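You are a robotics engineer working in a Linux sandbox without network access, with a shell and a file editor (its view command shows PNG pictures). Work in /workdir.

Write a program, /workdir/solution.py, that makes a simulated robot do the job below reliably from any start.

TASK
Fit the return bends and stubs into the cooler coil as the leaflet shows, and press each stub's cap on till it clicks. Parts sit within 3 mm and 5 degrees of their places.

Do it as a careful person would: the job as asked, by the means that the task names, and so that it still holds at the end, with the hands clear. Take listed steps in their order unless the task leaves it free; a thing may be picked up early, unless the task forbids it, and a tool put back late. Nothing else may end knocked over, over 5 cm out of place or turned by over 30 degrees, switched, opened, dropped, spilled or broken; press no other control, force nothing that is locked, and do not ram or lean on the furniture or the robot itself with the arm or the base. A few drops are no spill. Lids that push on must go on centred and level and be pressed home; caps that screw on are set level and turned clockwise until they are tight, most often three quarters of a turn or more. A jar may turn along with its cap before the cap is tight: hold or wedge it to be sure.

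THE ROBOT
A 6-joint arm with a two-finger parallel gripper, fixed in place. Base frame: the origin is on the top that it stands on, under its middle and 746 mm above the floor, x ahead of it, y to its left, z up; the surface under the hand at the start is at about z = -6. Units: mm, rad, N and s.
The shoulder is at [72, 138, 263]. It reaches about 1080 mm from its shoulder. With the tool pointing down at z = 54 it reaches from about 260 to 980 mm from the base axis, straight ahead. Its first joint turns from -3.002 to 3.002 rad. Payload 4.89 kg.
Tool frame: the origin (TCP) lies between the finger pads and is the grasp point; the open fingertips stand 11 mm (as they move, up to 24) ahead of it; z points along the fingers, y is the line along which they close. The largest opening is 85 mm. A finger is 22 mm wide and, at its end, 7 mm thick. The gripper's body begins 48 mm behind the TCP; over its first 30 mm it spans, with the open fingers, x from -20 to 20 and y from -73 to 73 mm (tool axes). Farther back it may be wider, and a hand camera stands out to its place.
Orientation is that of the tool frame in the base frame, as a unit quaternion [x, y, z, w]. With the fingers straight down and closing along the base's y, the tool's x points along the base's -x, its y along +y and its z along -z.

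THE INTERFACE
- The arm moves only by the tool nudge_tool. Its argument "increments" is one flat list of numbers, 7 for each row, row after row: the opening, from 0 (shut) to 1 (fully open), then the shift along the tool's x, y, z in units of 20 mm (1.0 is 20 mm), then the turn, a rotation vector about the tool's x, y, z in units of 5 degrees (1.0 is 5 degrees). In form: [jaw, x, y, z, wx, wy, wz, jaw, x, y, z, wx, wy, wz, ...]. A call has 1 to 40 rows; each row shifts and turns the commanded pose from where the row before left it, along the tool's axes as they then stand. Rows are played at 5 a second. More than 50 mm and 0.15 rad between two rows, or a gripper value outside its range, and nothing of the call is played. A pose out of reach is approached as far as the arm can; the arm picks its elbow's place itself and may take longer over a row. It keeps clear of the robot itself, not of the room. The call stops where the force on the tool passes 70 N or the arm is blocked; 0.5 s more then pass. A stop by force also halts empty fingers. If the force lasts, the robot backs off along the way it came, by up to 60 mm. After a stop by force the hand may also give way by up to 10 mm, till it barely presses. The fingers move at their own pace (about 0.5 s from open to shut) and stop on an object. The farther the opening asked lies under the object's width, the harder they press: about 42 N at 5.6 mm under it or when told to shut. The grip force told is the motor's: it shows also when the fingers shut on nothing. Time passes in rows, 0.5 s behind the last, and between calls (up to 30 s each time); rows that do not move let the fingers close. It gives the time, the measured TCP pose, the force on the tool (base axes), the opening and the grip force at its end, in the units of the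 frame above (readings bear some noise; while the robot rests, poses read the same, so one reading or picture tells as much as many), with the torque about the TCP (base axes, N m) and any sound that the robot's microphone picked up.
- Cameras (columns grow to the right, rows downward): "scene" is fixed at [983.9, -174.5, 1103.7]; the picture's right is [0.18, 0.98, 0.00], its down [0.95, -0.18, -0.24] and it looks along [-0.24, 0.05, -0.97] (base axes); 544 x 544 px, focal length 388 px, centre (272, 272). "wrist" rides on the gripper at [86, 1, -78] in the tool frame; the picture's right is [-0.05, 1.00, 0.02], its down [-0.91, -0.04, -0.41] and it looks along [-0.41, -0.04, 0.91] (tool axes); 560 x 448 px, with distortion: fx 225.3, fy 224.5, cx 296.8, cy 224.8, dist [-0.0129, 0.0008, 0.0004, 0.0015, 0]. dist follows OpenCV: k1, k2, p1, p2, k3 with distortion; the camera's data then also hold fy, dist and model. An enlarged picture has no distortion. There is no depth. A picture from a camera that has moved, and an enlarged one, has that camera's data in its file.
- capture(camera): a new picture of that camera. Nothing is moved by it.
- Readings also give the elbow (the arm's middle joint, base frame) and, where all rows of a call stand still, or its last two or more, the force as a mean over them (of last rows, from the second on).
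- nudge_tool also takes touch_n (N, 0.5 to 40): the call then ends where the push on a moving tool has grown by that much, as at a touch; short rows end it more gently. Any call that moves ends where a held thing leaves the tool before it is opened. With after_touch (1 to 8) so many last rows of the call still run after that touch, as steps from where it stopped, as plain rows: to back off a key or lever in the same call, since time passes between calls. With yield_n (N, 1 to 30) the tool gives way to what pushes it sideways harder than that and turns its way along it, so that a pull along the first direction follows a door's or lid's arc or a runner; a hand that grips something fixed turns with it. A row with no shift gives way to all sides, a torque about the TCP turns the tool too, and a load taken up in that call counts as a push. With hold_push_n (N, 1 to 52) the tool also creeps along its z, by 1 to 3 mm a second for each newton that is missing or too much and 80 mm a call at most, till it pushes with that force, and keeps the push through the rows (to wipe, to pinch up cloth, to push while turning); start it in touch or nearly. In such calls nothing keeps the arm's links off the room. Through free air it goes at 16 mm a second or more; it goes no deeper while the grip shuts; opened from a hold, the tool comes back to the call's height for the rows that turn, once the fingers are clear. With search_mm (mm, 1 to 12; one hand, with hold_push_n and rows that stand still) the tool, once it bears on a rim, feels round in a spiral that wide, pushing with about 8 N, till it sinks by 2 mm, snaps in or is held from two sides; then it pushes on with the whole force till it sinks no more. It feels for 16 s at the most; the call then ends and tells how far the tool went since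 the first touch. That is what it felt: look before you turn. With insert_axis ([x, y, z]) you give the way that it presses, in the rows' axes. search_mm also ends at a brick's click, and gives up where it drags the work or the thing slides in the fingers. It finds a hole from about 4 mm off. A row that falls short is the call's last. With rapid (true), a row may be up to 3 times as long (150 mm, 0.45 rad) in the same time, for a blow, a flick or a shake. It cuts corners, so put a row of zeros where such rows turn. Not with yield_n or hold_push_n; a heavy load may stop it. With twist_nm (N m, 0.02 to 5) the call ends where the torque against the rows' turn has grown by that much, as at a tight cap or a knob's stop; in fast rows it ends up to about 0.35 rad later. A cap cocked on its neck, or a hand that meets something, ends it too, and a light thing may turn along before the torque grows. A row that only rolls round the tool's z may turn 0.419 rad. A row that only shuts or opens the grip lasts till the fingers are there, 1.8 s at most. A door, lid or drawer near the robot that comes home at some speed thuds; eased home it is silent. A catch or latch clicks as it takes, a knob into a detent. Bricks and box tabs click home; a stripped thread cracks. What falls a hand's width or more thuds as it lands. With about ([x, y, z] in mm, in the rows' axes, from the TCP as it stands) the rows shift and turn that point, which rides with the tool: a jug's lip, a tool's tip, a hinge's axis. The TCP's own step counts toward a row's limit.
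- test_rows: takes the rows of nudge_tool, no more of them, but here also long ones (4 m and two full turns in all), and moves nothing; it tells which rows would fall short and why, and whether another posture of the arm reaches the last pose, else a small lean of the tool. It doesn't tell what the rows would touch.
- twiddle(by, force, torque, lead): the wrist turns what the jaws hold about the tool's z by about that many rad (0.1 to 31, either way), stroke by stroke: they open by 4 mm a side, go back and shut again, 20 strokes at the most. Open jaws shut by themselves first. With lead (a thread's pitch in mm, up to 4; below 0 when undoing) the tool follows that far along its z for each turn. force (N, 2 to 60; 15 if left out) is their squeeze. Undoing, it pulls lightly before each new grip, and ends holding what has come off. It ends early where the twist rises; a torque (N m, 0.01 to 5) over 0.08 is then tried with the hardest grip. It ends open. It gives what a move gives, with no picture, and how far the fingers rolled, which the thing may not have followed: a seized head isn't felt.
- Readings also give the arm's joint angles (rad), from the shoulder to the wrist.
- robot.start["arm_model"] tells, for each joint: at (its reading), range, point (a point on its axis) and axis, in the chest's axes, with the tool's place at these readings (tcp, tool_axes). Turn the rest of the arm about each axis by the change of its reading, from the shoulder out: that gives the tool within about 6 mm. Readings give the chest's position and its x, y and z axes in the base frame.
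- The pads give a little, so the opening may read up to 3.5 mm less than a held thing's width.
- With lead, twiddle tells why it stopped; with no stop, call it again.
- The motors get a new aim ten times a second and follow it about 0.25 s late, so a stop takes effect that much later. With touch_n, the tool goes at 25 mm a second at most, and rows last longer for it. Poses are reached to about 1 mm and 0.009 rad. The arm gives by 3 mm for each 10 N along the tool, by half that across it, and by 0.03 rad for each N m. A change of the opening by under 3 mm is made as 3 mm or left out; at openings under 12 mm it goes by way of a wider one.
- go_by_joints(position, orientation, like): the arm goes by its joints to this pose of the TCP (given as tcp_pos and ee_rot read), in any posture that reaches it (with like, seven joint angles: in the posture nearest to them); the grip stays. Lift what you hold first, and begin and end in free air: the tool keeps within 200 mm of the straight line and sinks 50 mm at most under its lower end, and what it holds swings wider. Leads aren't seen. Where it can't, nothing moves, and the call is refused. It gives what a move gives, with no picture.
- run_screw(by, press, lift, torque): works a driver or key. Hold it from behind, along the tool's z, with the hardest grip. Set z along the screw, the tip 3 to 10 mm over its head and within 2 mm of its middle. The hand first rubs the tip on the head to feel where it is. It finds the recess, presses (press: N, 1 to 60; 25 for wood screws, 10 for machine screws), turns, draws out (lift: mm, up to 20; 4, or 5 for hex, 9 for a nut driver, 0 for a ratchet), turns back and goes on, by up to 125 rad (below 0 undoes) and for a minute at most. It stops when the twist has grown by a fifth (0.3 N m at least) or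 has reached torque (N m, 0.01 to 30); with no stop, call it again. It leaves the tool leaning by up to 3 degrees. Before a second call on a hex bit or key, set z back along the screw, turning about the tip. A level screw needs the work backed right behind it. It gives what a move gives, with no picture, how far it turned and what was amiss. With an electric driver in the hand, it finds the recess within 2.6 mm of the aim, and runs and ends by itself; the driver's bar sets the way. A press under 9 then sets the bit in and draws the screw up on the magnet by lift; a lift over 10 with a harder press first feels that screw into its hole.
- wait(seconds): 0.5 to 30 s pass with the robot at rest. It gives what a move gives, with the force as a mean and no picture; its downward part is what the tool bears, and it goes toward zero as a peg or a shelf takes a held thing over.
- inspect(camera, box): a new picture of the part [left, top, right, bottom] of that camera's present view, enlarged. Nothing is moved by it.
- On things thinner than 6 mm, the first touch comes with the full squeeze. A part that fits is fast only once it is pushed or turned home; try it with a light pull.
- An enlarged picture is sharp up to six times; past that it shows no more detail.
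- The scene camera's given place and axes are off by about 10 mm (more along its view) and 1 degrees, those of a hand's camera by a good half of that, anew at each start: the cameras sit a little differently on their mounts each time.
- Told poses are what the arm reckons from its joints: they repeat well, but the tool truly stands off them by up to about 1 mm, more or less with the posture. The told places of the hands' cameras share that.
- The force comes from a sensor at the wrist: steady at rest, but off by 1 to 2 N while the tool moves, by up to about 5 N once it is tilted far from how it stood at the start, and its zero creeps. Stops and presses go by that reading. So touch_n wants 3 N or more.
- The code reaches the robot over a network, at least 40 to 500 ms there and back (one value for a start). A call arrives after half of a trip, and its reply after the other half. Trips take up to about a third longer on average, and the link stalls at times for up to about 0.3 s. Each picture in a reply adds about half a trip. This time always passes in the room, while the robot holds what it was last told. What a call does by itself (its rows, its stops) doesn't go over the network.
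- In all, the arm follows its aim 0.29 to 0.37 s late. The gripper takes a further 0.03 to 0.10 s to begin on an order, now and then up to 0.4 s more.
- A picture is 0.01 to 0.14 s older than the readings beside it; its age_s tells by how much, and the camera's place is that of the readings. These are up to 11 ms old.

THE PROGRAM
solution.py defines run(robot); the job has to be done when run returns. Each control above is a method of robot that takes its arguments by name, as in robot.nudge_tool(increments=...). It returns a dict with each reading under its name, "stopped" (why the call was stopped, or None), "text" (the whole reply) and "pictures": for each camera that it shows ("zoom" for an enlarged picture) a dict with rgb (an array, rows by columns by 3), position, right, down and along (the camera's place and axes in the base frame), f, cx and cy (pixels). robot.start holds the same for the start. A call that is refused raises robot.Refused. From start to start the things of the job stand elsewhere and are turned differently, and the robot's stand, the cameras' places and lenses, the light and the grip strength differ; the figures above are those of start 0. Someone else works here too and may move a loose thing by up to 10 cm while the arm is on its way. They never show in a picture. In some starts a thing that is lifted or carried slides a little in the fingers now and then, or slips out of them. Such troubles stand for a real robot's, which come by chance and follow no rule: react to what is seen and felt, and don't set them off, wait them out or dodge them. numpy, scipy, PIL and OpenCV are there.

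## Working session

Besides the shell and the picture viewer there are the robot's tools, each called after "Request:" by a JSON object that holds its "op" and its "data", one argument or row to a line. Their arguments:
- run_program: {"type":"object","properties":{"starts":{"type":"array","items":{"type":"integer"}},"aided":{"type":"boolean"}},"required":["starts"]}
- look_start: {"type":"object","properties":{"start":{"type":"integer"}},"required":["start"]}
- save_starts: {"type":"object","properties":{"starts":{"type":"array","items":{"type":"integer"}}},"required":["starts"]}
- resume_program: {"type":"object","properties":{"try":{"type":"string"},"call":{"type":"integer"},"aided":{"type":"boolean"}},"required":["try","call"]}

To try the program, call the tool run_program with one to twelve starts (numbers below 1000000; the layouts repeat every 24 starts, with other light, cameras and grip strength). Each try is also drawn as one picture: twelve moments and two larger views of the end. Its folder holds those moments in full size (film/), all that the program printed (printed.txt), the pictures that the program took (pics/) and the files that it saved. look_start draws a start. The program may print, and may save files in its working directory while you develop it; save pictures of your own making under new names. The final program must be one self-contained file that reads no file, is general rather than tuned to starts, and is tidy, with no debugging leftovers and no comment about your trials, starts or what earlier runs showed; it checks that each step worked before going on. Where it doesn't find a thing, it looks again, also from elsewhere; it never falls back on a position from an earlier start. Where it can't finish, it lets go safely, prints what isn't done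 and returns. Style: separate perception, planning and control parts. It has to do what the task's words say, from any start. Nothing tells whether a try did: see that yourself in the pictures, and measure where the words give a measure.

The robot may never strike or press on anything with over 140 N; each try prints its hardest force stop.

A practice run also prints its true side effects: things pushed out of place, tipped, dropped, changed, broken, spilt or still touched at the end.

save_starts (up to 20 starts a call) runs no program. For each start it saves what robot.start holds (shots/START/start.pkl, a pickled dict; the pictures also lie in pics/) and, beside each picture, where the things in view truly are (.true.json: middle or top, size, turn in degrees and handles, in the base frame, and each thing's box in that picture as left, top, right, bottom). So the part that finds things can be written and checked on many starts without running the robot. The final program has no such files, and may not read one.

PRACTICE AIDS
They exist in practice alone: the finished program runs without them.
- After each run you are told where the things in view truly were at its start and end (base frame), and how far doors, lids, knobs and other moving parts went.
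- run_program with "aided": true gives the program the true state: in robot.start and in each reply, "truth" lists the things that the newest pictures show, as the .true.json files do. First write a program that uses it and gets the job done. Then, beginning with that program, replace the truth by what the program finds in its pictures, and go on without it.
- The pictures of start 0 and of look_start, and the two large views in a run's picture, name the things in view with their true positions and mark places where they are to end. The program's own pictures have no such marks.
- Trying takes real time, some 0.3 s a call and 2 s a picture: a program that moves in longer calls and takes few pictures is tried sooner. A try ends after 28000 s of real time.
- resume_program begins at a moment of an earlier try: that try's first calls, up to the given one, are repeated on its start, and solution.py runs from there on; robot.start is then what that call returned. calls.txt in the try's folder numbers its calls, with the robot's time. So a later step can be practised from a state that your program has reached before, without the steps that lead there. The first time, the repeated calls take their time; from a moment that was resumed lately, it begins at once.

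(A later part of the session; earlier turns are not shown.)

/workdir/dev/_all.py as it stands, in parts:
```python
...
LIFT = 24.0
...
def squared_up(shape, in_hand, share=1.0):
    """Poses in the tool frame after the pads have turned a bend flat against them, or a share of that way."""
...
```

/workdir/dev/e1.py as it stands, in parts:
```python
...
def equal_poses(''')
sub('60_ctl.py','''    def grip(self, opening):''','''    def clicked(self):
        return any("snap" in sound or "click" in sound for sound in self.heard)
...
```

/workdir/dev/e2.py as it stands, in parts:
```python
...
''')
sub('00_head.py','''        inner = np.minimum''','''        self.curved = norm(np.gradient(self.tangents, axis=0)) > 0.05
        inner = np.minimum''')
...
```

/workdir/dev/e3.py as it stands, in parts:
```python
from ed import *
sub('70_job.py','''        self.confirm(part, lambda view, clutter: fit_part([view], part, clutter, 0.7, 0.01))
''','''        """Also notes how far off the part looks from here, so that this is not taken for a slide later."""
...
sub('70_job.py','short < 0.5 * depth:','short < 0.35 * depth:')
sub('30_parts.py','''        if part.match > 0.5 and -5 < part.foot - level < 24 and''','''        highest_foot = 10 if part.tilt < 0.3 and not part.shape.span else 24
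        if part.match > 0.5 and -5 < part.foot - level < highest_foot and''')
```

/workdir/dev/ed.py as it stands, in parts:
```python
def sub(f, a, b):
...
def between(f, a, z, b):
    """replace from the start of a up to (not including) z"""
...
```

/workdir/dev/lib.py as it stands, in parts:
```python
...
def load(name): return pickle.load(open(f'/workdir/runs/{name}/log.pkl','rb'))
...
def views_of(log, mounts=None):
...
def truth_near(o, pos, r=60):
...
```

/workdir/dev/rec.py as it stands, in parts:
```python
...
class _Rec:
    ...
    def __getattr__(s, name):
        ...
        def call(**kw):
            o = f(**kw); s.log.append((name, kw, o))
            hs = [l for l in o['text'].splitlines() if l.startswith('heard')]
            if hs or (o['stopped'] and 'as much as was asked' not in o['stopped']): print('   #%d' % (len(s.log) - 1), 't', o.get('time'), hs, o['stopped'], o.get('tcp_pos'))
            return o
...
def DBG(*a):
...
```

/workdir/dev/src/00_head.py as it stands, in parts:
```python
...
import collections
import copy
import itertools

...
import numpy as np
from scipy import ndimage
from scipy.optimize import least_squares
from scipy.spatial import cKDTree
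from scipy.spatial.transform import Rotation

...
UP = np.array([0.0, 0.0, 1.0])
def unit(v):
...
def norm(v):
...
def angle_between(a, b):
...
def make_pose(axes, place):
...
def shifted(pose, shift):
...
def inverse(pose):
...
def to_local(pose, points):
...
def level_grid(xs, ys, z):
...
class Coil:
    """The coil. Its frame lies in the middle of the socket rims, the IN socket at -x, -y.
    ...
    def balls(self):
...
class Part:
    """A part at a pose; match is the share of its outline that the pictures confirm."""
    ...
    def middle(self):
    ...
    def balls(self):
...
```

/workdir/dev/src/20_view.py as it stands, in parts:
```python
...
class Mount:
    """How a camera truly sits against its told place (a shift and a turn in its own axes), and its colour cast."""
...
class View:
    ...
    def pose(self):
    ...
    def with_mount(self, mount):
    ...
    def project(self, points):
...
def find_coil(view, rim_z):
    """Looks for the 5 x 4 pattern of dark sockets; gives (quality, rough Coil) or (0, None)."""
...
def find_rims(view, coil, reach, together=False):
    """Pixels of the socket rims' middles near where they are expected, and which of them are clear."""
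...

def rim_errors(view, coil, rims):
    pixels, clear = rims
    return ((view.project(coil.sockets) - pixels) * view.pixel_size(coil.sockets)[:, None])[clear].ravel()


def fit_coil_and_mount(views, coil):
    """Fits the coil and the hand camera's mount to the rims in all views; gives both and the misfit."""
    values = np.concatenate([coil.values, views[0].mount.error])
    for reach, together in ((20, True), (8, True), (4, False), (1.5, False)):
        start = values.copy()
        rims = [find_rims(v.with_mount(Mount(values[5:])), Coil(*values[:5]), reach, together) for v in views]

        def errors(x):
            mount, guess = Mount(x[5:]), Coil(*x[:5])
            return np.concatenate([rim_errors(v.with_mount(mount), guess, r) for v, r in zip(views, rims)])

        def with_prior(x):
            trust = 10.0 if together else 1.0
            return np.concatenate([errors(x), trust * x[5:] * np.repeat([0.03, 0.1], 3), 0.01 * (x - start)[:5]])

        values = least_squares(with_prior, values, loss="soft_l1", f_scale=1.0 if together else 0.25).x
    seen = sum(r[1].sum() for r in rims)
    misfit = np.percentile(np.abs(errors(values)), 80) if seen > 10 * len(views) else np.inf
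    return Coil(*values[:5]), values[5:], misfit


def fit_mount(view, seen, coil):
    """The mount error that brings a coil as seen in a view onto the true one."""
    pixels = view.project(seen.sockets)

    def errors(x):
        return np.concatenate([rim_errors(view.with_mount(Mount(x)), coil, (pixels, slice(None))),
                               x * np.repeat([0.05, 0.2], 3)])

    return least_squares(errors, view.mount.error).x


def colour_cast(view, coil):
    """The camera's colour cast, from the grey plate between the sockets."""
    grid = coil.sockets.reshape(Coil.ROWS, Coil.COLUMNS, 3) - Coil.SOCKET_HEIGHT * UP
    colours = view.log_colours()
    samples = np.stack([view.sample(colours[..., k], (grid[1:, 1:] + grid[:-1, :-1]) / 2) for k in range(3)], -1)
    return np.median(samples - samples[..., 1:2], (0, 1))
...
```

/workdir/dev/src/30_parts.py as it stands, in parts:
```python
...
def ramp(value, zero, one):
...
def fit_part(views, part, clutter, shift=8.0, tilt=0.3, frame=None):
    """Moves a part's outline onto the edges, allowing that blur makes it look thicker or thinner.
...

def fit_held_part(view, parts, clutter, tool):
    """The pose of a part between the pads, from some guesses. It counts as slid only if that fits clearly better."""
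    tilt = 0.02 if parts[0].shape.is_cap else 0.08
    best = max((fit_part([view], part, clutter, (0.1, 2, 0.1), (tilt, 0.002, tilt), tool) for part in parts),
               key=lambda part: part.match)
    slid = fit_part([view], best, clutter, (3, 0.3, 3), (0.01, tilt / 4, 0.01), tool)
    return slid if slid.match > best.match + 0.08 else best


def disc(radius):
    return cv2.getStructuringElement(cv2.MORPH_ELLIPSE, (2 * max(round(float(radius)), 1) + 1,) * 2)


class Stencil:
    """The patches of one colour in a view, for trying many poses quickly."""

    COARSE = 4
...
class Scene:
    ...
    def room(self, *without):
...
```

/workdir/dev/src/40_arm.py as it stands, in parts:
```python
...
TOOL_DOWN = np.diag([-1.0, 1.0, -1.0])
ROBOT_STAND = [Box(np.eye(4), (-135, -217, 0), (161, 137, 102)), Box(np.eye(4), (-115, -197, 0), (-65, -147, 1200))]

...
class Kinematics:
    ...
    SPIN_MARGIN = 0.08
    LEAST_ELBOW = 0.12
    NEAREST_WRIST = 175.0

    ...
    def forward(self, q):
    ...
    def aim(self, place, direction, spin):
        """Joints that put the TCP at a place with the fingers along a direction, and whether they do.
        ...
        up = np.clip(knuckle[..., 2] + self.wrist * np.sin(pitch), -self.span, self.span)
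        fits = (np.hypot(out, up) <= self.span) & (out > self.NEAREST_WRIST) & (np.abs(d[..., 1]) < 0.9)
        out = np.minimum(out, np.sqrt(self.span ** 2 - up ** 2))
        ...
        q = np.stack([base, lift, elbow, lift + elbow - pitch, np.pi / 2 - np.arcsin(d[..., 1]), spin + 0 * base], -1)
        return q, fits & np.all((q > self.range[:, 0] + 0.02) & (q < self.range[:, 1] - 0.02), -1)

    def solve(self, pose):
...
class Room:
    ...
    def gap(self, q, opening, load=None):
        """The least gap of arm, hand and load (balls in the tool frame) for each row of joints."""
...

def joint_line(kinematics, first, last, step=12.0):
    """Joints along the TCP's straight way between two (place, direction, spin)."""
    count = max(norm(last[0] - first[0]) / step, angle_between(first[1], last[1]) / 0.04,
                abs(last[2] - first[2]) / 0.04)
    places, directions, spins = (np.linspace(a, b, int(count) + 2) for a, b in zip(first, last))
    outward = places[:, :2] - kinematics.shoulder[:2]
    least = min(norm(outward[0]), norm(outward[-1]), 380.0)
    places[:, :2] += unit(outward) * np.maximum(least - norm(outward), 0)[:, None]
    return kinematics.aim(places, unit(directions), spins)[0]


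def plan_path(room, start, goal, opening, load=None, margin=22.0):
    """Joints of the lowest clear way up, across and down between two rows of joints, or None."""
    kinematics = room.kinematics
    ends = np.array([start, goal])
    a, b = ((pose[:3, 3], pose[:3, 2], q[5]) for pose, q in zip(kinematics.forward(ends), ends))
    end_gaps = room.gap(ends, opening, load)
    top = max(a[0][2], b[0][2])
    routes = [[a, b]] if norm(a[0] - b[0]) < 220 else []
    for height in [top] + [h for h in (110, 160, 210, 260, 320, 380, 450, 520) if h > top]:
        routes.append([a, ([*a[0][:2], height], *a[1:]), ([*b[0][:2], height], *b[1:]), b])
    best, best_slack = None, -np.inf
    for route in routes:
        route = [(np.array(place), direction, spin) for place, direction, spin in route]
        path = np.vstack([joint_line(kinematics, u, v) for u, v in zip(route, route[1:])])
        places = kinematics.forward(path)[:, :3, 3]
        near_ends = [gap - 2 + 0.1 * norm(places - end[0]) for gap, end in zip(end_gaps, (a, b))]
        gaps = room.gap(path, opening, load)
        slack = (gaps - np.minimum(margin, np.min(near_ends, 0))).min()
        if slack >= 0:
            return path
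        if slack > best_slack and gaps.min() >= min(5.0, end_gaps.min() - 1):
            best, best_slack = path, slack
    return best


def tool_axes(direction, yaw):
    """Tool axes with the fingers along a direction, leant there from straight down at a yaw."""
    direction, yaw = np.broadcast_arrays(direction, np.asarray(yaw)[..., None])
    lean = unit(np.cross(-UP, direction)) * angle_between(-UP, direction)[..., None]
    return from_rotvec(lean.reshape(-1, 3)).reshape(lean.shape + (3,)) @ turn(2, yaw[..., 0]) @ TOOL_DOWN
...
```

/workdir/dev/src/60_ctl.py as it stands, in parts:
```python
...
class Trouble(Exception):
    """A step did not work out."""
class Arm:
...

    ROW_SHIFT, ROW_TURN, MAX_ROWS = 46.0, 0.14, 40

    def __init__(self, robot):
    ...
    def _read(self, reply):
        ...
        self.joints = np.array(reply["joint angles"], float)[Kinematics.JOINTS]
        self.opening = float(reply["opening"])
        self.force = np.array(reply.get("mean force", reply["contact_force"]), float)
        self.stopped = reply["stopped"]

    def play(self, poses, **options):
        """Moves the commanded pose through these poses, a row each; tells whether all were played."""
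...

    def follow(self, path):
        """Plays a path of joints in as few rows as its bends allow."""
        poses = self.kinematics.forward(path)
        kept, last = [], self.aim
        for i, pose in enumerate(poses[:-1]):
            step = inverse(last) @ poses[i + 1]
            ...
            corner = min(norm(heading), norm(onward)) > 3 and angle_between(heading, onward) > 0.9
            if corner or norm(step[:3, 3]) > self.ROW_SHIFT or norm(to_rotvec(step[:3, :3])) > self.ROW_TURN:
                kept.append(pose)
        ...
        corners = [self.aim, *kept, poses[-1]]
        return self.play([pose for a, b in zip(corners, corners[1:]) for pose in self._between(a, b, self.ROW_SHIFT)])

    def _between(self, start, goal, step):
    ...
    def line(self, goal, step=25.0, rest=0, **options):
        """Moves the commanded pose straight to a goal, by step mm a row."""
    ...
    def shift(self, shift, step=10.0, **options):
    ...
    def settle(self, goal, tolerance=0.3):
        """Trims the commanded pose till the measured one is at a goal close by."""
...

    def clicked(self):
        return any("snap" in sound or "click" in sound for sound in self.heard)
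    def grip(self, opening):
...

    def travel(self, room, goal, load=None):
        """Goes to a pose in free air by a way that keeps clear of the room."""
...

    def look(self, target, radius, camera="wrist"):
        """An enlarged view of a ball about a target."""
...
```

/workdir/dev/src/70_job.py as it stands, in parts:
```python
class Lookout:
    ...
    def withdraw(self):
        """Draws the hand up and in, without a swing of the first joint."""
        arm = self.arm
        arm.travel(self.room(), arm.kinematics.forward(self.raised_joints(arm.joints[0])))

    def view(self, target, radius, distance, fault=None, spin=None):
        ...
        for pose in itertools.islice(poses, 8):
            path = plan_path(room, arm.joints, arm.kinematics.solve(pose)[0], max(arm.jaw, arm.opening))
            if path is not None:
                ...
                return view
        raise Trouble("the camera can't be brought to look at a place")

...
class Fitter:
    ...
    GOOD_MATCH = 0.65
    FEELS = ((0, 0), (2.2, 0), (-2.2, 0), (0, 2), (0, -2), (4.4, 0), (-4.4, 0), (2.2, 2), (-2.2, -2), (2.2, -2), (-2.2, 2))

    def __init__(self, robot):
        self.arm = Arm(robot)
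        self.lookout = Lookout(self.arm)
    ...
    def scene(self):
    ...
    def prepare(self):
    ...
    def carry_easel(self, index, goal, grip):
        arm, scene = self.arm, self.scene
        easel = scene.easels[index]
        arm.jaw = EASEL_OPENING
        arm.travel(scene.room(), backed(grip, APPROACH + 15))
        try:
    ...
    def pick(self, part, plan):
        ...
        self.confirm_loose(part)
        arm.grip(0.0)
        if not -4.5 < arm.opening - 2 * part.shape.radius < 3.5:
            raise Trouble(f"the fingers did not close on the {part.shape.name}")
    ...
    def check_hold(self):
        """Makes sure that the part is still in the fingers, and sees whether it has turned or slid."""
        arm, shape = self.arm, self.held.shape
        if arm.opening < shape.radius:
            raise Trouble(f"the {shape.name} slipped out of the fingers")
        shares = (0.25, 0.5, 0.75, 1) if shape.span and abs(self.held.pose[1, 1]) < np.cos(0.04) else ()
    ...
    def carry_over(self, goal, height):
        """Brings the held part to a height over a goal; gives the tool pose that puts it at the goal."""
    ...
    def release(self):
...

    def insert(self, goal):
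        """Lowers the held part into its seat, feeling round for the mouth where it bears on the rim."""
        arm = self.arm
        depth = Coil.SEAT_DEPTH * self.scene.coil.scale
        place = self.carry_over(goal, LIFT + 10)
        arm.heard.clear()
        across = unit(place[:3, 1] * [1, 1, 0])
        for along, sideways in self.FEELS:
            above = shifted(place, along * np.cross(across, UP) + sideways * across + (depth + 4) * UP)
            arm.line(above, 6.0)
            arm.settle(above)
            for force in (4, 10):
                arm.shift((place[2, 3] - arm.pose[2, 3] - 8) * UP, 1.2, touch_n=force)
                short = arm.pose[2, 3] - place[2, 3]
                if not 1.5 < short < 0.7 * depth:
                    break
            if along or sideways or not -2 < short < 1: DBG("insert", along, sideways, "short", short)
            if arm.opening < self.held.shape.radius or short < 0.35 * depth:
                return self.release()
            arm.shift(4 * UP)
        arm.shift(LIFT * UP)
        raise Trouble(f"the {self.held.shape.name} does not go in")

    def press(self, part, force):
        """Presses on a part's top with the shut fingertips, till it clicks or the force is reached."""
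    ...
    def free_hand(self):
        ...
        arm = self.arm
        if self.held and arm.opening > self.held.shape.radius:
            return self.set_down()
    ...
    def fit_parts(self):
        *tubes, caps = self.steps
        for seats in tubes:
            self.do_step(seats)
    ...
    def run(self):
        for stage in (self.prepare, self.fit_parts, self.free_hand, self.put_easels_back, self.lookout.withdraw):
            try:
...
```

```bash
cd /workdir && cat > dev/e4.py <<'E'
from ed import *
sub('40_arm.py','(-115, -197, 0), (-65, -147, 1200)','(-132, -214, 0), (-48, -130, 1200)')
sub('40_arm.py','(np.abs(d[..., 1]) < 0.9)','(np.abs(d[..., 1]) < 0.82)')
sub('40_arm.py','    LEAST_ELBOW = 0.12\n','    LEAST_ELBOW, MOST_ELBOW = 0.12, 2.57\n')
sub('40_arm.py','''        return q, fits & np.all(''','''        fits &= elbow < self.MOST_ELBOW
        return q, fits & np.all(''')
between('40_arm.py','def joint_line(','def tool_axes(','''def joint_line(kinematics, first, last, step=12.0):
    """Joints along the TCP's straight way between two (place, direction, spin)."""
    count = max(norm(np.subtract(last[0], first[0])) / step, angle_between(first[1], last[1]) / 0.04,
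                abs(last[2] - first[2]) / 0.04)
    places, directions, spins = (np.linspace(a, b, int(count) + 2) for a, b in zip(first, last))
    outward = places[:, :2] - kinematics.shoulder[:2]
    least = min(norm(outward[0]), norm(outward[-1]), 380.0)
    places[:, :2] += unit(outward) * np.maximum(least - norm(outward), 0)[:, None]
    return kinematics.aim(places, unit(directions), spins)[0]


class Trip:
    """A move between two rows of joints. Its ways keep a margin, which may shrink toward cramped ends."""

    def __init__(self, room, start, goal, opening, load=None):
        self.room, self.kinematics, self.opening, self.load = room, room.kinematics, opening, load
        ends = np.array([start, goal])
        self.ends = [(pose[:3, 3], pose[:3, 2], q[5]) for pose, q in zip(self.kinematics.forward(ends), ends)]
        self.end_gaps = room.gap(ends, opening, load)

    def _joints(self, route):
        return np.vstack([joint_line(self.kinematics, u, v) for u, v in zip(route, route[1:])])

    def _margins(self, path, margin):
        places = self.kinematics.forward(path)[:, :3, 3]
        near_ends = [gap - 2 + 0.1 * norm(places - end[0]) for gap, end in zip(self.end_gaps, self.ends)]
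        return np.minimum(margin, np.min(near_ends, 0))

    def _passable(self, gaps):
        return gaps.min() >= min(5.0, self.end_gaps.min() - 1)

    def plain_way(self):
        """Joints of the lowest clear way up, across and down, or None."""
        a, b = self.ends
        top = max(a[0][2], b[0][2])
        routes = [[a, b]] if norm(a[0] - b[0]) < 220 else []
        for height in [top] + [h for h in (110, 160, 210, 260, 320, 380, 450, 520) if h > top]:
            routes.append([a, ([*a[0][:2], height], *a[1:]), ([*b[0][:2], height], *b[1:]), b])
        best, best_slack = None, -np.inf
        for path in map(self._joints, routes):
            gaps = self.room.gap(path, self.opening, self.load)
            slack = (gaps - self._margins(path, 22.0)).min()
            if slack >= 0:
                return path
            if slack > best_slack and self._passable(gaps):
                best, best_slack = path, slack
        return best

    def _attitudes(self, spots):
        """The tool's direction and spin over some spots, by how far along the trip they lie."""
        a, b = self.ends
        gone, left = norm(spots - a[0][:2]), norm(spots - b[0][:2])
        shares = ramp(gone / (gone + left + 1e-6), 0.1, 0.85)
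        return unit(a[1] + np.outer(shares, b[1] - a[1])), a[2] + shares * (b[2] - a[2])

    def _lowest(self, spots):
        """The TCP's lowest clear height over some spots; inf where there is none."""
        directions, spins = self._attitudes(spots)
        heights, clear = np.full(len(spots), self.room.bench + 25), np.zeros(len(spots), bool)
        while len(left := np.flatnonzero(~clear & (heights < 330))):
            q, fits = self.kinematics.aim(np.column_stack([spots, heights])[left], directions[left], spins[left])
            lack = self._margins(q, 14.0) - self.room.gap(q, self.opening, self.load)
            clear[left] = fits & (lack <= 0)
            heights[left] += np.where(clear[left], 0, np.maximum(lack + 6, np.where(fits, 0, 40)))
        return np.where(clear, heights, np.inf)

    def low_way(self, risk):
        """Joints of a way that hugs what lies under it and has the least sum of risk(places), or None."""
        a, b = self.ends
        ends = np.array([a[0][:2], b[0][:2]])
        spots = ends.mean(0) + level_grid(*[np.arange(-600, 601, 36)] * 2, 0).reshape(-1, 3)[:, :2]
        spots = np.vstack([ends, spots[norm(spots[:, None] - ends).sum(1) < norm(ends[0] - ends[1]) + 260]])
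        heights = np.concatenate([[a[0][2], b[0][2]], self._lowest(spots[2:])])
        places = np.column_stack([spots, heights])[np.isfinite(heights)]
        i, j = cKDTree(places[:, :2]).query_pairs(55, output_type="ndarray").T
        risks = risk(places)
        graph = sparse.csr_matrix(((risks[i] + risks[j]) * norm(places[i] - places[j]), (i, j)), (len(places),) * 2)
        onward = sparse.csgraph.dijkstra(graph, False, 1, return_predecessors=True)[1]
        if onward[0] < 0 or norm(ends[0] - ends[1]) < 60:
            return None
        chain = [0]
        while chain[-1] != 1:
            chain.append(onward[chain[-1]])
        spots = np.vstack([np.linspace(places[u, :2], places[v, :2], 4)[1:] for u, v in zip(chain, chain[1:])])
        spots = np.vstack([ends[0], ndimage.gaussian_filter1d(spots, 1.5, 0, mode="nearest"), ends[1]])
        heights = self._lowest(spots)
        heights[[0, -1]] = a[0][2], b[0][2]
        if not np.isfinite(heights).all():
            return None
        heights = ndimage.minimum_filter1d(ndimage.maximum_filter1d(heights, 9), 7)
        path = self._joints([a, *zip(np.column_stack([spots, heights]), *self._attitudes(spots)), b])
        return path if self._passable(self.room.gap(path, self.opening, self.load)) else None


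def fall_risk(coil, places):
    """How bad a fall from these places would be: the bench ends close before the coil, and the coil's top is cramped."""
    local = to_local(coil.pose, places)
    scatter = 30 + 0.6 * (places[:, 2] - coil.bench)
    return 0.06 + np.exp(-(local[:, 1] + 150) / scatter) + 0.15 * np.all(np.abs(local[:, :2]) < (140, 115), 1)


''')
sub('00_head.py','from scipy import ndimage\n','from scipy import ndimage\n'.replace('ndimage','ndimage'))
sub('00_head.py','from scipy.spatial import cKDTree\n','from scipy.sparse import csr_matrix\nfrom scipy.sparse.csgraph import dijkstra\nfrom scipy.spatial import cKDTree\n')
sub('40_arm.py','sparse.csr_matrix(','csr_matrix(')
sub('40_arm.py','sparse.csgraph.dijkstra(','dijkstra(')
# control
sub('60_ctl.py','''        self.stopped = reply["stopped"]
''','''        self.stopped = reply["stopped"] or next((line for line in reply["text"].splitlines() if "out of reach" in line), None)
''')
sub('60_ctl.py','''    def follow(self, path):
        """Plays a path of joints in as few rows as its bends allow."""''','''    def follow(self, path, stride):
        """Plays a path of joints in rows of up to stride mm, shorter where it bends."""''')
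sub('60_ctl.py','norm(step[:3, 3]) > self.ROW_SHIFT or','norm(step[:3, 3]) > stride or')
sub('60_ctl.py','self._between(a, b, self.ROW_SHIFT)])','self._between(a, b, stride)])')
sub('60_ctl.py','''        kept, last = [], self.aim
''','''        poses = poses[np.append(norm(np.diff(path, axis=0)) > 1e-6, True)]
        kept, last = [], self.aim
''')
sub('60_ctl.py','    ROW_SHIFT, ROW_TURN, MAX_ROWS = 46.0, 0.14, 40\n','    STRIDE, LOADED_STRIDE, ROW_TURN, MAX_ROWS = 46.0, 25.0, 0.14, 40\n')
between('60_ctl.py','    def travel(','    def look(','''    def feel_down(self, force):
        """Pushes straight down, feeling round for a hole, till the tool sinks no more."""
        self.play([self.aim] * 5, hold_push_n=force, search_mm=5, insert_axis=(-UP @ self.aim[:3, :3]).round(4).tolist())
        self.aim = self.pose

    def travel(self, room, goal, load=None, risk=None):
        """Goes to a pose in free air by a way that keeps clear of the room; with a load, by a low way of little risk."""
        joints, fits = self.kinematics.solve(goal)
        trip = Trip(room, self.joints, joints, max(self.opening, self.jaw), load)
        path = trip.low_way(risk) if fits and risk else None
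        if path is None and fits:
            if risk: DBG("no low way")
            path = trip.plain_way()
        if path is None:
            raise Trouble("there is no clear way for the arm")
        if not self.follow(path, self.STRIDE if load is None else self.LOADED_STRIDE):
            raise Trouble(f"the arm stopped on its way ({self.stopped})")

''')
between('70_job.py','''            path = plan_path(room, arm.joints, arm.kinematics.solve(pose)''','''        raise Trouble("the camera can't''','''            with contextlib.suppress(Trouble):
                arm.travel(room, pose)
                arm.play([arm.aim])
                view = arm.look(target, radius)
                self.sightings.append((target, unit(target - view.eye)))
                return view
''')
sub('00_head.py','import copy\n','import contextlib\nimport copy\n')
sub('70_job.py','''        arm = self.arm
        arm.travel(self.scene.room(), shifted(goal @ inverse(self.held.pose), height * UP), self.held.balls())
''','''        arm, scene = self.arm, self.scene
        arm.travel(scene.room(), shifted(goal @ inverse(self.held.pose), height * UP), self.held.balls(),
                   lambda places: fall_risk(scene.coil, places))
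''')
sub('70_job.py','''        arm.grip(0.0)
        if not -4.5 < arm.opening - 2 * part.shape.radius < 3.5:''','''        arm.grip(2 * part.shape.radius - self.SQUEEZE)
        if not arm.holds() or arm.opening > 2 * part.shape.radius + 3.5:''')
sub('70_job.py','''        if arm.opening < shape.radius:
            raise''','''        if not arm.holds():
            raise''')
sub('70_job.py','if self.held and arm.opening > self.held.shape.radius:','if self.held and arm.holds():')
sub('60_ctl.py','''    def clicked(self):''','''    def holds(self):
        return self.squeeze > 3 and self.opening > 7

    def clicked(self):''')
sub('60_ctl.py','''        self.opening = float(reply["opening"])
''','''        self.opening, self.squeeze = float(reply["opening"]), float(reply["gripper_force"])
''')
between('70_job.py','    FEELS = (','    def __init__(self, robot):\n        self.arm = Arm','''    SQUEEZE = 3.0

''')
between('70_job.py','    def insert(','    def press(','''    def insert(self, goal):
        """Lowers the held part into its seat, feeling round for the mouth where it bears on the rim."""
        arm = self.arm
        depth = Coil.SEAT_DEPTH * self.scene.coil.scale
        self.carry_over(goal, LIFT + 6)
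        arm.heard.clear()
        for force in (10, 14, 22):
            place = goal @ inverse(self.held.pose)
            above = shifted(place, (depth + 7) * UP)
            arm.line(above, 6.0)
            arm.settle(above, 0.5)
            arm.shift(-(depth + 13) * UP, 1.5, touch_n=4)
            if arm.holds() and arm.pose[2, 3] - place[2, 3] > 1:
                DBG("feel", arm.pose[2, 3] - place[2, 3])
                arm.grip(0.0)
                arm.feel_down(force)
                DBG(" felt", arm.pose[:3, 3] - place[:3, 3])
            if not arm.holds() or arm.pose[2, 3] - place[2, 3] < 0.45 * depth:
                return self.release()
            arm.shift((depth + 6) * UP, 6.0, rest=1)
            self.check_hold()
        raise Trouble(f"the {self.held.shape.name} does not go in")

''')
sub('70_job.py','''        *tubes, caps = self.steps
''','''        self.prepare()
        *tubes, caps = self.steps
''')
sub('70_job.py','(self.prepare, self.fit_parts,','(self.fit_parts,')
# calibration
sub('20_view.py','''    for reach, together in ((20, True), (8, True), (4, False), (1.5, False)):
        start = values.copy()
        rims = [find_rims(v.with_mount(Mount(values[5:])), Coil(*values[:5]), reach, together) for v in views]
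''','''    for reach, together in ((None, True), (8, True), (4, False), (1.5, False)):
        start = values.copy()
        rims = [find_rims(v.with_mount(Mount(values[5:])), Coil(*values[:5]), reach, together) if reach
                else find_rims_afresh(v, coil) for v in views]
''')
sub('20_view.py','''def rim_errors(''','''def find_rims_afresh(view, coil):
    """Like find_rims, for a camera that may be off by more than half a pitch."""
    quality, seen = find_coil(view, coil.values[2])
    if quality < 0.55 or norm(seen.sockets - coil.sockets).max() > 80:
        return view.project(coil.sockets), np.zeros(len(Coil.GRID), bool)
    return find_rims(view, seen, 14, True)


def rim_errors(''')
between('20_view.py','def fit_mount(','def colour_cast(','')
between('30_parts.py','def fit_held_part(','def disc(','''def fit_held_part(view, parts, clutter, tool):
    """The pose of a part between the pads, from some guesses. It counts as slid only where that shows clearly."""
    tilt = 0.02 if parts[0].shape.is_cap else 0.08
    level = unit(np.cross(tool[:3, 1], UP))
    frame = make_pose(np.column_stack([level, tool[:3, 1], np.cross(level, tool[:3, 1])]), tool[:3, 3])
    best = max((fit_part([view], part, clutter, (0.1, 2, 0.1), (tilt, 0.002, tilt), frame) for part in parts),
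               key=lambda part: part.match)
    sunk = max((fit_part([view], part, clutter, (0.3, 2, 4), (tilt, 0.01, tilt), frame) for part in parts),
               key=lambda part: part.match)
    if sunk.match > best.match - 0.03 and sunk.middle[2] < best.middle[2] - 1.5:
        best = sunk
    slid = fit_part([view], best, clutter, (3, 0.3, 3), (0.01, tilt / 2, 0.01), frame)
    return slid if slid.match > best.match + 0.1 else best


''')
E
cd dev && python3 e4.py && cd .. && sed -i "s/'as much as was asked' not in o\['stopped'\])/'as much as was asked' not in o['stopped'] and 'it sank' not in o['stopped']) or 'out of reach' in o['text']/; s/hs, o\['stopped'\], o.get/hs, (o['stopped'] or 'OUT OF REACH' * ('out of reach' in o['text'])).split(';')[0], o.get/" dev/rec.py && ./build.sh && cat > dev/t2.py <<'E'
import sys; sys.path.insert(0,'/workdir/dev')
from lib import *
name='011_start1'
log=load(name); K,m,sc=pickle.load(open(f'/tmp/k_{name}.pkl','rb')); V=views_of(log,m)
for i,part,held,se,s,cl,tool in K:
    sh=part.shape
    if held is None: H=H0=inverse(tool)@part.pose; print(); print(sh.name,end=' '); continue
    shares = (0.25, 0.5, 0.75, 1) if sh.span and abs(H[1, 1]) < np.cos(0.04) else ()
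    g=[Part(sh,tool@squared_up(sh,H,a)@se) for a in (0,*shares)]
    f=fit_held_part(V[i],g,cl,tool); H=inverse(tool)@f.pose@inverse(se); P=Part(sh,tool@H)
    T=[t for t in truth_near(log[i][2],P.middle,12)]
    print('#%d %.2f'%(i,f.match),T and ((P.middle-T[0][1])@tool[:3,:3]).round(1),'t%.0f/%s'%(np.degrees(P.tilt),T and T[0][3]),end=' | ')
del V,log
print()
log=load('011_start2'); V=views_of(log); views=[V[i] for i in list(V)[1:8]]
c,e,mis=fit_coil_and_mount(views,find_coil(views[0],89)[1]); print(c.values,e,mis)
E
python3 dev/t2.py
```

```text
long bend 
long bend #140 0.92 [ 0.5 -0.1  0. ] t1/0 | #143 0.90 [-0.2  0.8  0. ] t0/0 | 
long bend 
long bend #176 0.92 [ 0.  -0.7  0.1] t0/0 | #179 0.90 [ 0.6 -0.8  0.5] t0/0 | 
long bend 
long bend #214 0.84 [-0.2  0.1 -1.1] t0/1 | #218 0.83 [ 0.  -0.6  0.4] t3/3 | #301 0.81 [-0.3  0.4  1.2] t1/1 | 
long bend 
long bend #336 0.92 [-0.3 -0.   0.1] t1/1 | #339 0.89 [ 0.5 -0.9 -3.2] t1/2 | #428 0.92 [ 0.   0.1 -0.2] t0/1 | 
long bend 
long bend #460 0.92 [ 0.2 -0.4  0.2] t0/0 | #463 0.90 [-0.1  0.5  0.3] t0/0 | 
short bend 
short bend #497 0.90 [-0.1 -0.6 -0.8] t0/1 | 
short bend 
short bend #529 0.87 [0.5 0.5 0.3] t1/0 | #532 0.88 [-0.1  0.6  0.4] t0/1 | #624 0.91 [-0.1  0.   0.7] t0/1 | 
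short bend 
short bend #656 0.91 [ 0.4 -0.1  0.2] t0/0 | #659 0.88 [-0.1  0.5  1.1] t0/0 | 
short bend 
short bend #692 0.91 [-0.3  0.7  0.5] t0/0 | #695 0.86 [-0.5  0.5  0.4] t0/1 | 
short bend 
short bend #733 0.91 [ 0.2 -0.4 -0.3] t0/0 | #736 0.88 [ 0.2  0.3 -0.4] t0/0 | 
short bend 
short bend #769 0.91 [ 0.  -0.6  0.5] t0/0 | #772 0.88 [-0.5 -1.   0.5] t0/1 | #862 0.91 [-0.4 -0.2  0.3] t1/1 | 
short bend 
short bend #902 0.90 [-0.4 -0.1 -0.2] t1/1 | #905 0.86 [-0.5  0.3  0. ] t0/1 | #997 0.87 [-0.2  0.1  0.5] t1/1 | 
short bend 
short bend #1033 0.86 [0.6 0.2 0.8] t0/1 | #1036 0.86 [-0.3 -0.  -0.4] t1/1 | #1128 0.91 [ 0.6  0.2 -0.1] t0/0 | 
short bend 
short bend #1166 0.91 [0.3 0.  0.5] t1/1 | #1169 0.89 [-0.  -0.1  0.5] t0/0 | 
short bend 
short bend #1206 0.91 [ 0.3 -0.3  0.4] t1/1 | #1209 0.85 [-0.1 -0.3 -0.5] t0/1 | 
short stub 
short stub #1344 0.90 [0.6 0.2 0.7] t1/0 | 
long stub 
long stub #1375 0.81 [-0.5  0.9  0.6] t0/0 | #1378 0.78 [-0.5  0.8  0.4] t0/1 | 
blue cap 
blue cap #1508 0.78 [-0.4 -0.2 -0.7] t1/0 | #1511 0.78 [-0.1 -0.  -1. ] t0/0 | 
[ 686.13 -281.16   86.45    0.71   49.77] [ 7.4  -3.01 -8.56 -0.76  2.6   1.8 ] 0.1692262564578848
```

Request:
{"op": "run_program", "data": {
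  "starts": [1,2,7,14],
  "aided": true
}}

```text
start 1: the program ran to its end; ended at 1121 s after 684 calls; force stops 0; side effects: none; picture: runs/016_start1/film.png
truly, at the start (base frame, mm): long return bend middle [914.0, -132.0, 33.0], turned -3.0 degrees; short return bend middle [602.0, -537.0, 28.0], turned 55.0 degrees; short return bend middle [459.0, -209.0, 28.0], turned -159.0 degrees; short return bend middle [350.0, -197.0, 28.0], turned 166.0 degrees; long return bend middle [918.0, 103.0, 28.0], turned -89.0 degrees; short return bend middle [511.0, -582.0, 33.0], turned -138.0 degrees; short return bend middle [325.0, -535.0, 28.0], turned 100.0 degrees; short return bend middle [263.0, -349.0, 28.0], turned -16.0 degrees; long return bend middle [865.0, -274.0, 28.0], turned 27.0 degrees; short copper stub middle [1070.0, -39.0, 31.0], turned 103.0 degrees; long copper stub middle [983.0, -3.0, 51.0], turned -155.0 degrees; red stub cap middle [777.0, -103.0, 8.0], turned 88.0 degrees; blue stub cap middle [644.0, -119.0, 8.0], turned -50.0 degrees; bend rack middle [501.0, -458.0, 9.0], turned 42.0 degrees
truly, at the end (base frame, mm): long return bend middle [608.0, -265.0, 112.0], turned -3.0 degrees; short return bend middle [623.0, -320.0, 112.0], turned 133.0 degrees; short return bend middle [704.0, -144.0, 112.0], turned -138.0 degrees; short return bend middle [731.0, -325.0, 112.0], turned -137.0 degrees; long return bend middle [751.0, -272.0, 112.0], turned -3.0 degrees; short return bend middle [736.0, -218.0, 112.0], turned -47.0 degrees; short return bend middle [774.0, -183.0, 112.0], turned 132.0 degrees; short return bend middle [629.0, -212.0, 112.0], turned 42.0 degrees; long return bend middle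 [679.0, -269.0, 112.0], turned 87.0 degrees; short copper stub middle [674.0, -377.0, 115.0], turned 61.0 degrees; long copper stub middle [825.0, -240.0, 130.0], turned -168.0 degrees; red stub cap middle [674.0, -377.0, 141.0], turned -62.0 degrees; blue stub cap middle [825.0, -240.0, 172.0], turned -35.0 degrees
#32 easel 0.72 [597.8, 35.6, 0.95]
#41 easel 0.26 [157.81, 511.62, 3.86]
#44 easel 0.26 [157.94, 511.59, 3.86]
#47 easel 0.27 [130.7, 233.41, 4.55]
#68 calibrated [698.39, -251.58, 96.8, 0.74, 50.83] [-6.15, -5.3, -10.47, -1.28, 0.76, -3.18] 0.27
#122 survey [3, 6, 1, 1, 1, 1]short bend[ 511 -582   32] m0.79 t1 long stub[982  -2  51] m0.72 t1
#130 plan long bend [918, 103, 28] 0.1/0 None
#162 plan long bend [914, -131, 33] 0.0/0 None
#201 plan long bend [865, -273, 28] 1.1/7 None
#212 confirm 0.87 40 [-0.19, -1.36, 0.2]
#240 plan short bend [602, -537, 28] 0.0/0 None
#280 plan short bend [511, -582, 33] 0.1/0 None
#316 plan short bend [325, -534, 27] 0.0/0 None
#348 plan short bend [458, -209, 27] 0.1/0 None
#389 plan short bend [262, -349, 27] 0.1/0 None
#408 feel 1.08
#410  felt [1.02, -0.25, -0.12]
#428 plan short bend [350, -196, 27] 0.2/7 None
#468 plan short stub [1069, -38, 30] 0.7/30 None
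#504 plan long stub [982, -2, 50] 0.2/7 None
#518 confirm 0.91 57 [-3.12, -0.09, 0.39]
#525 feel 11.69
#527  felt [4.54, -0.31, -0.41]
#549 plan red cap [776, -102, 8] 1.7/38 1.8/38
#567 set down True [806.97, 127.94, 9.19]
#577 plan red cap [806, 127, 9] 0.0/0 None
#599 feel 1.71
#601  felt [1.94, -1.48, 2.11]
   #616 t 1002.9 ['heard: snap']  [674.8, -378.0, 173.1]
#616 pressed 1.69 [0.5, -1.18, -0.21] [-3.0, 1.2, 22.8] ['heard: snap']
#633 plan blue cap [644, -119, 8] 0.4/7 None
#660 feel 2.1
#662  felt [-3.11, -1.82, 1.8]
   #673 t 1104.2 ['heard: snap']  [826.3, -240.1, 203.7]
#673 pressed 1.49 [1.18, -0.22, -0.11] [-2.0, 0.2, 20.0] ['heard: snap']
All parts are fitted.
cpu 52 calls 685

start 2: the program ran to its end; ended at 1036 s after 634 calls; force stops 0; side effects: none; picture: runs/016_start2/film.png
truly, at the start (base frame, mm): long return bend middle [888.0, -59.0, 22.0], turned 127.0 degrees; short return bend middle [356.0, -285.0, 19.0], turned -162.0 degrees; short return bend middle [546.0, -455.0, 24.0], turned -124.0 degrees; short return bend middle [326.0, -583.0, 19.0], turned -130.0 degrees; long return bend middle [564.0, -91.0, 19.0], turned 86.0 degrees; short return bend middle [460.0, -448.0, 24.0], turned -142.0 degrees; short return bend middle [583.0, -176.0, 19.0], turned -150.0 degrees; short return bend middle [245.0, -411.0, 19.0], turned -11.0 degrees; long return bend middle [1086.0, -52.0, 19.0], turned 36.0 degrees; short copper stub middle [747.0, -65.0, 22.0], turned 137.0 degrees; long copper stub middle [969.0, -108.0, 42.0], turned 119.0 degrees; red stub cap middle [1009.0, -20.0, 0.0], turned -154.0 degrees; blue stub cap middle [696.0, -87.0, 0.0], turned 11.0 degrees; coil leaflet middle [403.0,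 -1.0, 116.0], turned 42.0 degrees; die set leaflet middle [216.0, 359.0, 116.0], turned -160.0 degrees
truly, at the end (base frame, mm): long return bend middle [738.0, -301.0, 102.0], turned 176.0 degrees; short return bend middle [716.0, -353.0, 102.0], turned -139.0 degrees; short return bend middle [611.0, -345.0, 102.0], turned -49.0 degrees; short return bend middle [724.0, -248.0, 102.0], turned -49.0 degrees; long return bend middle [597.0, -291.0, 102.0], turned 176.0 degrees; short return bend middle [762.0, -215.0, 102.0], turned -49.0 degrees; short return bend middle [694.0, -175.0, 102.0], turned -139.0 degrees; short return bend middle [619.0, -240.0, 102.0], turned 41.0 degrees; long return bend middle [668.0, -297.0, 102.0], turned 86.0 degrees; short copper stub middle [660.0, -402.0, 104.0], turned 111.0 degrees; long copper stub middle [811.0, -272.0, 119.0], turned 102.0 degrees; red stub cap middle [660.0, -402.0, 130.0], turned 146.0 degrees; blue stub cap middle [811.0, -272.0, 160.0], turned 40.0 degrees; coil leaflet middle [403.0, 0.0, 116.0], turned 42.0 degrees
#32 easel 0.73 [464.65, -70.62, 0.73]
#41 easel 0.53 [185.71, 443.12, 3.49]
#62 calibrated [686.19, -280.54, 86.43, 0.71, 49.74] [6.9, -2.64, -9.23, -0.82, 2.85, 1.66] 0.2
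#116 survey [3, 6, 1, 1, 1, 1]long stub[ 968 -108   40] m0.72 t0
#124 plan long bend [1085, -51, 18] 1.0/38 None
#157 plan long bend [887, -59, 21] 0.1/4 None
#198 plan long bend [563, -91, 18] 0.1/0 None
#214 feel 8.41
#216  felt [-1.08, 0.77, 0.01]
#234 plan short bend [545, -455, 24] 0.0/0 None
#244 confirm 0.63 61 [-0.02, 2.43, -0.12]
#247 confirm 0.88 44 [0.02, -3.39, 0.08]
#271 plan short bend [325, -583, 18] 0.0/0 None
#308 plan short bend [460, -447, 24] 0.1/0 None
#345 plan short bend [582, -176, 19] 0.4/7 None
#382 plan short bend [244, -411, 18] 0.1/0 None
#419 plan short bend [355, -284, 18] 0.1/0 None
#452 plan short stub [746, -65, 20] 0.1/0 None
#493 examined long stub [969.08, -108.82, 40.27] 0.75 tilt 0.29 moved 1.38
#493 plan long stub [969, -108, 40] 0.2/7 None
#529 plan red cap [1009, -20, 0] 0.4/7 None
#553 feel 1.8
#555  felt [-0.64, 4.14, 1.1]
   #571 t 921.8 ['heard: snap']  [659.7, -402.8, 160.9]
#571 pressed 0.89 [0.32, -0.27, -0.91] [-5.0, 3.1, 27.2] ['heard: snap']
#588 plan blue cap [695, -87, 0] 0.0/0 None
#608 feel 2.11
#610  felt [2.18, -5.12, 2.71]
   #623 t 1017.5 ['heard: snap']  [811.3, -273.1, 191.1]
#623 pressed 1.05 [1.04, -0.68, -0.55] [-2.1, 1.9, 24.4] ['heard: snap']
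All parts are fitted.
cpu 56 calls 635

start 7: the program ran to its end; ended at 1215 s after 720 calls; force stops 0; side effects: none; picture: runs/016_start7/film.png
truly, at the start (base frame, mm): long return bend middle [484.0, 39.0, 17.0], turned 43.0 degrees; short return bend middle [222.0, -322.0, 17.0], turned -63.0 degrees; short return bend middle [198.0, -177.0, 17.0], turned 147.0 degrees; short return bend middle [668.0, -179.0, 17.0], turned 17.0 degrees; long return bend middle [988.0, 194.0, 17.0], turned -76.0 degrees; short return bend middle [344.0, -75.0, 17.0], turned 60.0 degrees; short return bend middle [401.0, 22.0, 17.0], turned 124.0 degrees; short return bend middle [320.0, -35.0, 17.0], turned 50.0 degrees; long return bend middle [571.0, 141.0, 17.0], turned 166.0 degrees; short copper stub middle [870.0, 326.0, 20.0], turned -44.0 degrees; long copper stub middle [864.0, 113.0, 39.0], turned -161.0 degrees; red stub cap middle [636.0, 182.0, -1.0], turned 132.0 degrees; blue stub cap middle [502.0, 101.0, -1.0], turned -64.0 degrees; coil leaflet middle [343.0, 213.0, 129.0], turned 49.0 degrees; bend rack middle [789.0, 127.0, 0.0], turned 6.0 degrees
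truly, at the end (base frame, mm): long return bend middle [573.0, -82.0, 95.0], turned -96.0 degrees; short return bend middle [663.0, -7.0, 95.0], turned -51.0 degrees; short return bend middle [617.0, -136.0, 95.0], turned 40.0 degrees; short return bend middle [518.0, -127.0, 95.0], turned -51.0 degrees; long return bend middle [639.0, -88.0, 95.0], turned -6.0 degrees; short return bend middle [601.0, 32.0, 95.0], turned -141.0 degrees; short return bend middle [627.0, -37.0, 95.0], turned 129.0 degrees; short return bend middle [528.0, -28.0, 95.0], turned -141.0 degrees; long return bend middle [507.0, -75.0, 95.0], turned 175.0 degrees; short copper stub middle [563.0, -181.0, 98.0], turned -79.0 degrees; long copper stub middle [709.0, -62.0, 112.0], turned -179.0 degrees; red stub cap middle [563.0, -181.0, 122.0], turned 102.0 degrees; blue stub cap middle [709.0, -62.0, 150.0], turned -80.0 degrees; coil leaflet middle [343.0, 212.0, 129.0], turned 49.0 degrees
el set 3.2 [1.5, 0.6, -1.0] 0.35
#75 easel 0.63 [475.16, 209.68, 0.72]
#96 calibrated [591.03, -67.35, 81.13, 0.69, 46.99] [6.49, -0.39, 14.17, -0.77, 0.79, -0.98] 0.19
#150 survey [3, 6, 1, 1, 1, 1]long stub[864 113  38] m0.79 t1
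#158 plan long bend [988, 193, 17] 0.7/23 None
#172 feel 8.43
#174  felt [1.45, 3.31, 0.03]
#192 plan long bend [570, 141, 17] 0.0/0 None
#232 plan long bend [483, 38, 17] 0.5/0 None
#244 feel 6.44
   #246 t 437.5 [] stopped in row 5: the held thing left the tool [570.8, -80.9, 145.3]
#246  felt [-2.3, 1.16, 12.64]
#264 plan short bend [667, -178, 17] 0.6/15 None
#299 plan short bend [400, 20, 17] 0.2/7 None
   #309 t 526.2 [] stopped in row 8: the held thing left the tool [501.6, 37.0, 132.6]
Looking again: the arm stopped on its way (stopped in row 8: the held thing left the tool; the commanded pose is now the measured one).
#320 rescan [501, 37, 132] [3, 6, 1, 1, 1, 1]long stub[864 113  38] m0.79 t1
#328 plan short bend [492, 21, 17] 0.0/0 None
#358 plan short bend [222, -322, 17] 0.0/0 None
#403 plan short bend [343, -76, 17] 0.5/15 None
#418 feel 9.08
#420  felt [0.09, 3.94, -0.32]
#438 plan short bend [320, -35, 17] 0.6/23 None
#462 feel 7.22
#464  felt [-1.39, 1.29, -0.28]
#482 plan short bend [198, -177, 17] 0.6/30 None
#495 confirm 0.76 22 [-0.92, -0.47, 1.61]
#516 plan short stub [869, 326, 19] 0.2/0 None
   #524 t 881.3 [] stopped in row 21: the held thing left the tool [552.8, 161.1, 73.5]
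Looking again: the arm stopped on its way (stopped in row 21: the held thing left the tool; the commanded pose is now the measured one).
#535 rescan [552, 161, 73] [3, 6, 1, 1, 1, 1]long stub[864 113  38] m0.79 t1
#543 plan long stub [864, 113, 38] 0.1/0 None
#578 plan short stub [596, 205, 19] 0.1/0 None
#595 confirm 0.64 30 [-0.01, 0.26, -0.01]
#620 plan red cap [636, 181, 0] 0.0/0 None
#642 feel 1.28
#644  felt [-1.42, 1.14, 1.38]
   #653 t 1088.8 ['heard: snap']  [563.8, -182.1, 153.1]
#653 pressed 0.95 [0.4, -0.98, -0.55] [-2.3, 1.9, 17.3] ['heard: snap']
#670 plan blue cap [502, 100, 0] 0.0/0 None
#684 feel 1.94
#686  felt [-4.26, -1.77, 2.04]
   #700 t 1176.8 ['heard: snap']  [709.8, -61.1, 181.3]
#700 pressed 0.96 [1.3, 0.39, -0.54] [-1.4, 1.3, 19.6] ['heard: snap']
#715 easel gripped 3.2 [1.19, 0.2, 0.16]
#716 easel lifted 3.2 [1.1, 0.8, -3.5]
#718 easel set 3.2 [1.8, 0.7, -0.1] 0.84
Given up: the camera can't be brought to look at a place.
Given up: there is no clear way for the arm.
All parts are fitted.
cpu 75 calls 721

start 14: the program ran to its end; ended at 13 s after 7 calls; force stops 0; side effects: none; picture: runs/016_start14/film.png
truly, at the start (base frame, mm): long return bend middle [1050.0, 18.0, 21.0], turned -131.0 degrees; short return bend middle [633.0, -500.0, 23.0], turned -159.0 degrees; short return bend middle [499.0, -319.0, 21.0], turned -131.0 degrees; short return bend middle [422.0, -642.0, 21.0], turned -99.0 degrees; long return bend middle [615.0, -191.0, 21.0], turned 170.0 degrees; short return bend middle [593.0, -421.0, 21.0], turned -26.0 degrees; short return bend middle [515.0, -688.0, 21.0], turned 44.0 degrees; short return bend middle [336.0, -484.0, 21.0], turned -99.0 degrees; long return bend middle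 [825.0, -78.0, 21.0], turned -163.0 degrees; short copper stub middle [880.0, -147.0, 28.0], turned 27.0 degrees; long copper stub middle [1007.0, -112.0, 42.0], turned 68.0 degrees; blue stub cap middle [797.0, -14.0, 2.0], turned -91.0 degrees; die set leaflet middle [257.0, 255.0, 133.0], turned -143.0 degrees
truly, at the end (base frame, mm): long return bend middle [1050.0, 18.0, 21.0], turned -131.0 degrees; short return bend middle [633.0, -500.0, 23.0], turned -159.0 degrees; short return bend middle [499.0, -319.0, 21.0], turned -131.0 degrees; short return bend middle [422.0, -642.0, 21.0], turned -99.0 degrees; long return bend middle [615.0, -191.0, 21.0], turned 170.0 degrees; short return bend middle [593.0, -421.0, 21.0], turned -26.0 degrees; short return bend middle [515.0, -688.0, 21.0], turned 44.0 degrees; short return bend middle [336.0, -484.0, 21.0], turned -99.0 degrees; long return bend middle [825.0, -78.0, 21.0], turned -163.0 degrees; short copper stub middle [880.0, -147.0, 28.0], turned 27.0 degrees; long copper stub middle [1007.0, -112.0, 42.0], turned 68.0 degrees; red stub cap middle [775.0, -145.0, 2.0], turned 139.0 degrees; blue stub cap middle [797.0, -14.0, 2.0], turned -91.0 degrees; die set leaflet middle [257.0, 255.0, 133.0], turned -143.0 degrees
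Given up: the camera can't be brought to look at a place.
Not fitted: all parts
cpu 0 calls 8
```

```bash
cd /workdir && cat > pr.sh <<'E'
#!/bin/sh
for r in "$@"; do echo "== $r"; grep -v '^ *$' /workdir/runs/$r/printed.txt | grep -Ev ' 0\.[0-9]/[0-9]+ None| feel | felt .*, -?[01]\.[0-9]*\]|heard: snap|easel 0\.[5-9]|easel (gripped|lifted|set)' | sed 's/; the commanded pose is now the measured one//' | cut -c1-160; done
E
./pr.sh 016_start1 016_start2 016_start7 016_start14
```

```text
== 016_start1
#41 easel 0.26 [157.81, 511.62, 3.86]
#44 easel 0.26 [157.94, 511.59, 3.86]
#47 easel 0.27 [130.7, 233.41, 4.55]
#68 calibrated [698.39, -251.58, 96.8, 0.74, 50.83] [-6.15, -5.3, -10.47, -1.28, 0.76, -3.18] 0.27
#122 survey [3, 6, 1, 1, 1, 1]short bend[ 511 -582   32] m0.79 t1 long stub[982  -2  51] m0.72 t1
#201 plan long bend [865, -273, 28] 1.1/7 None
#212 confirm 0.87 40 [-0.19, -1.36, 0.2]
#518 confirm 0.91 57 [-3.12, -0.09, 0.39]
#549 plan red cap [776, -102, 8] 1.7/38 1.8/38
#567 set down True [806.97, 127.94, 9.19]
#601  felt [1.94, -1.48, 2.11]
All parts are fitted.
cpu 52 calls 685
== 016_start2
#62 calibrated [686.19, -280.54, 86.43, 0.71, 49.74] [6.9, -2.64, -9.23, -0.82, 2.85, 1.66] 0.2
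#116 survey [3, 6, 1, 1, 1, 1]long stub[ 968 -108   40] m0.72 t0
#124 plan long bend [1085, -51, 18] 1.0/38 None
#244 confirm 0.63 61 [-0.02, 2.43, -0.12]
#247 confirm 0.88 44 [0.02, -3.39, 0.08]
#493 examined long stub [969.08, -108.82, 40.27] 0.75 tilt 0.29 moved 1.38
#610  felt [2.18, -5.12, 2.71]
All parts are fitted.
cpu 56 calls 635
== 016_start7
#44 no view [125.51, 3.19, -9.2] the camera can't be brought to look at a place
#56 shift easel 0 [420.5, 144.19, -9.2, 0.85, 438.17] [475.33, 208.84, -9.2, 0.72, 438.17]
#96 calibrated [591.03, -67.35, 81.13, 0.69, 46.99] [6.49, -0.39, 14.17, -0.77, 0.79, -0.98] 0.19
#150 survey [3, 6, 1, 1, 1, 1]long stub[864 113  38] m0.79 t1
   #246 t 437.5 [] stopped in row 5: the held thing left the tool [570.8, -80.9, 145.3]
#246  felt [-2.3, 1.16, 12.64]
   #309 t 526.2 [] stopped in row 8: the held thing left the tool [501.6, 37.0, 132.6]
Looking again: the arm stopped on its way (stopped in row 8: the held thing left the tool).
#320 rescan [501, 37, 132] [3, 6, 1, 1, 1, 1]long stub[864 113  38] m0.79 t1
#495 confirm 0.76 22 [-0.92, -0.47, 1.61]
   #524 t 881.3 [] stopped in row 21: the held thing left the tool [552.8, 161.1, 73.5]
Looking again: the arm stopped on its way (stopped in row 21: the held thing left the tool).
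#535 rescan [552, 161, 73] [3, 6, 1, 1, 1, 1]long stub[864 113  38] m0.79 t1
#595 confirm 0.64 30 [-0.01, 0.26, -0.01]
#686  felt [-4.26, -1.77, 2.04]
Given up: the camera can't be brought to look at a place.
Given up: there is no clear way for the arm.
All parts are fitted.
cpu 75 calls 721
== 016_start14
Given up: the camera can't be brought to look at a place.
Not fitted: all parts
cpu 0 calls 8
```

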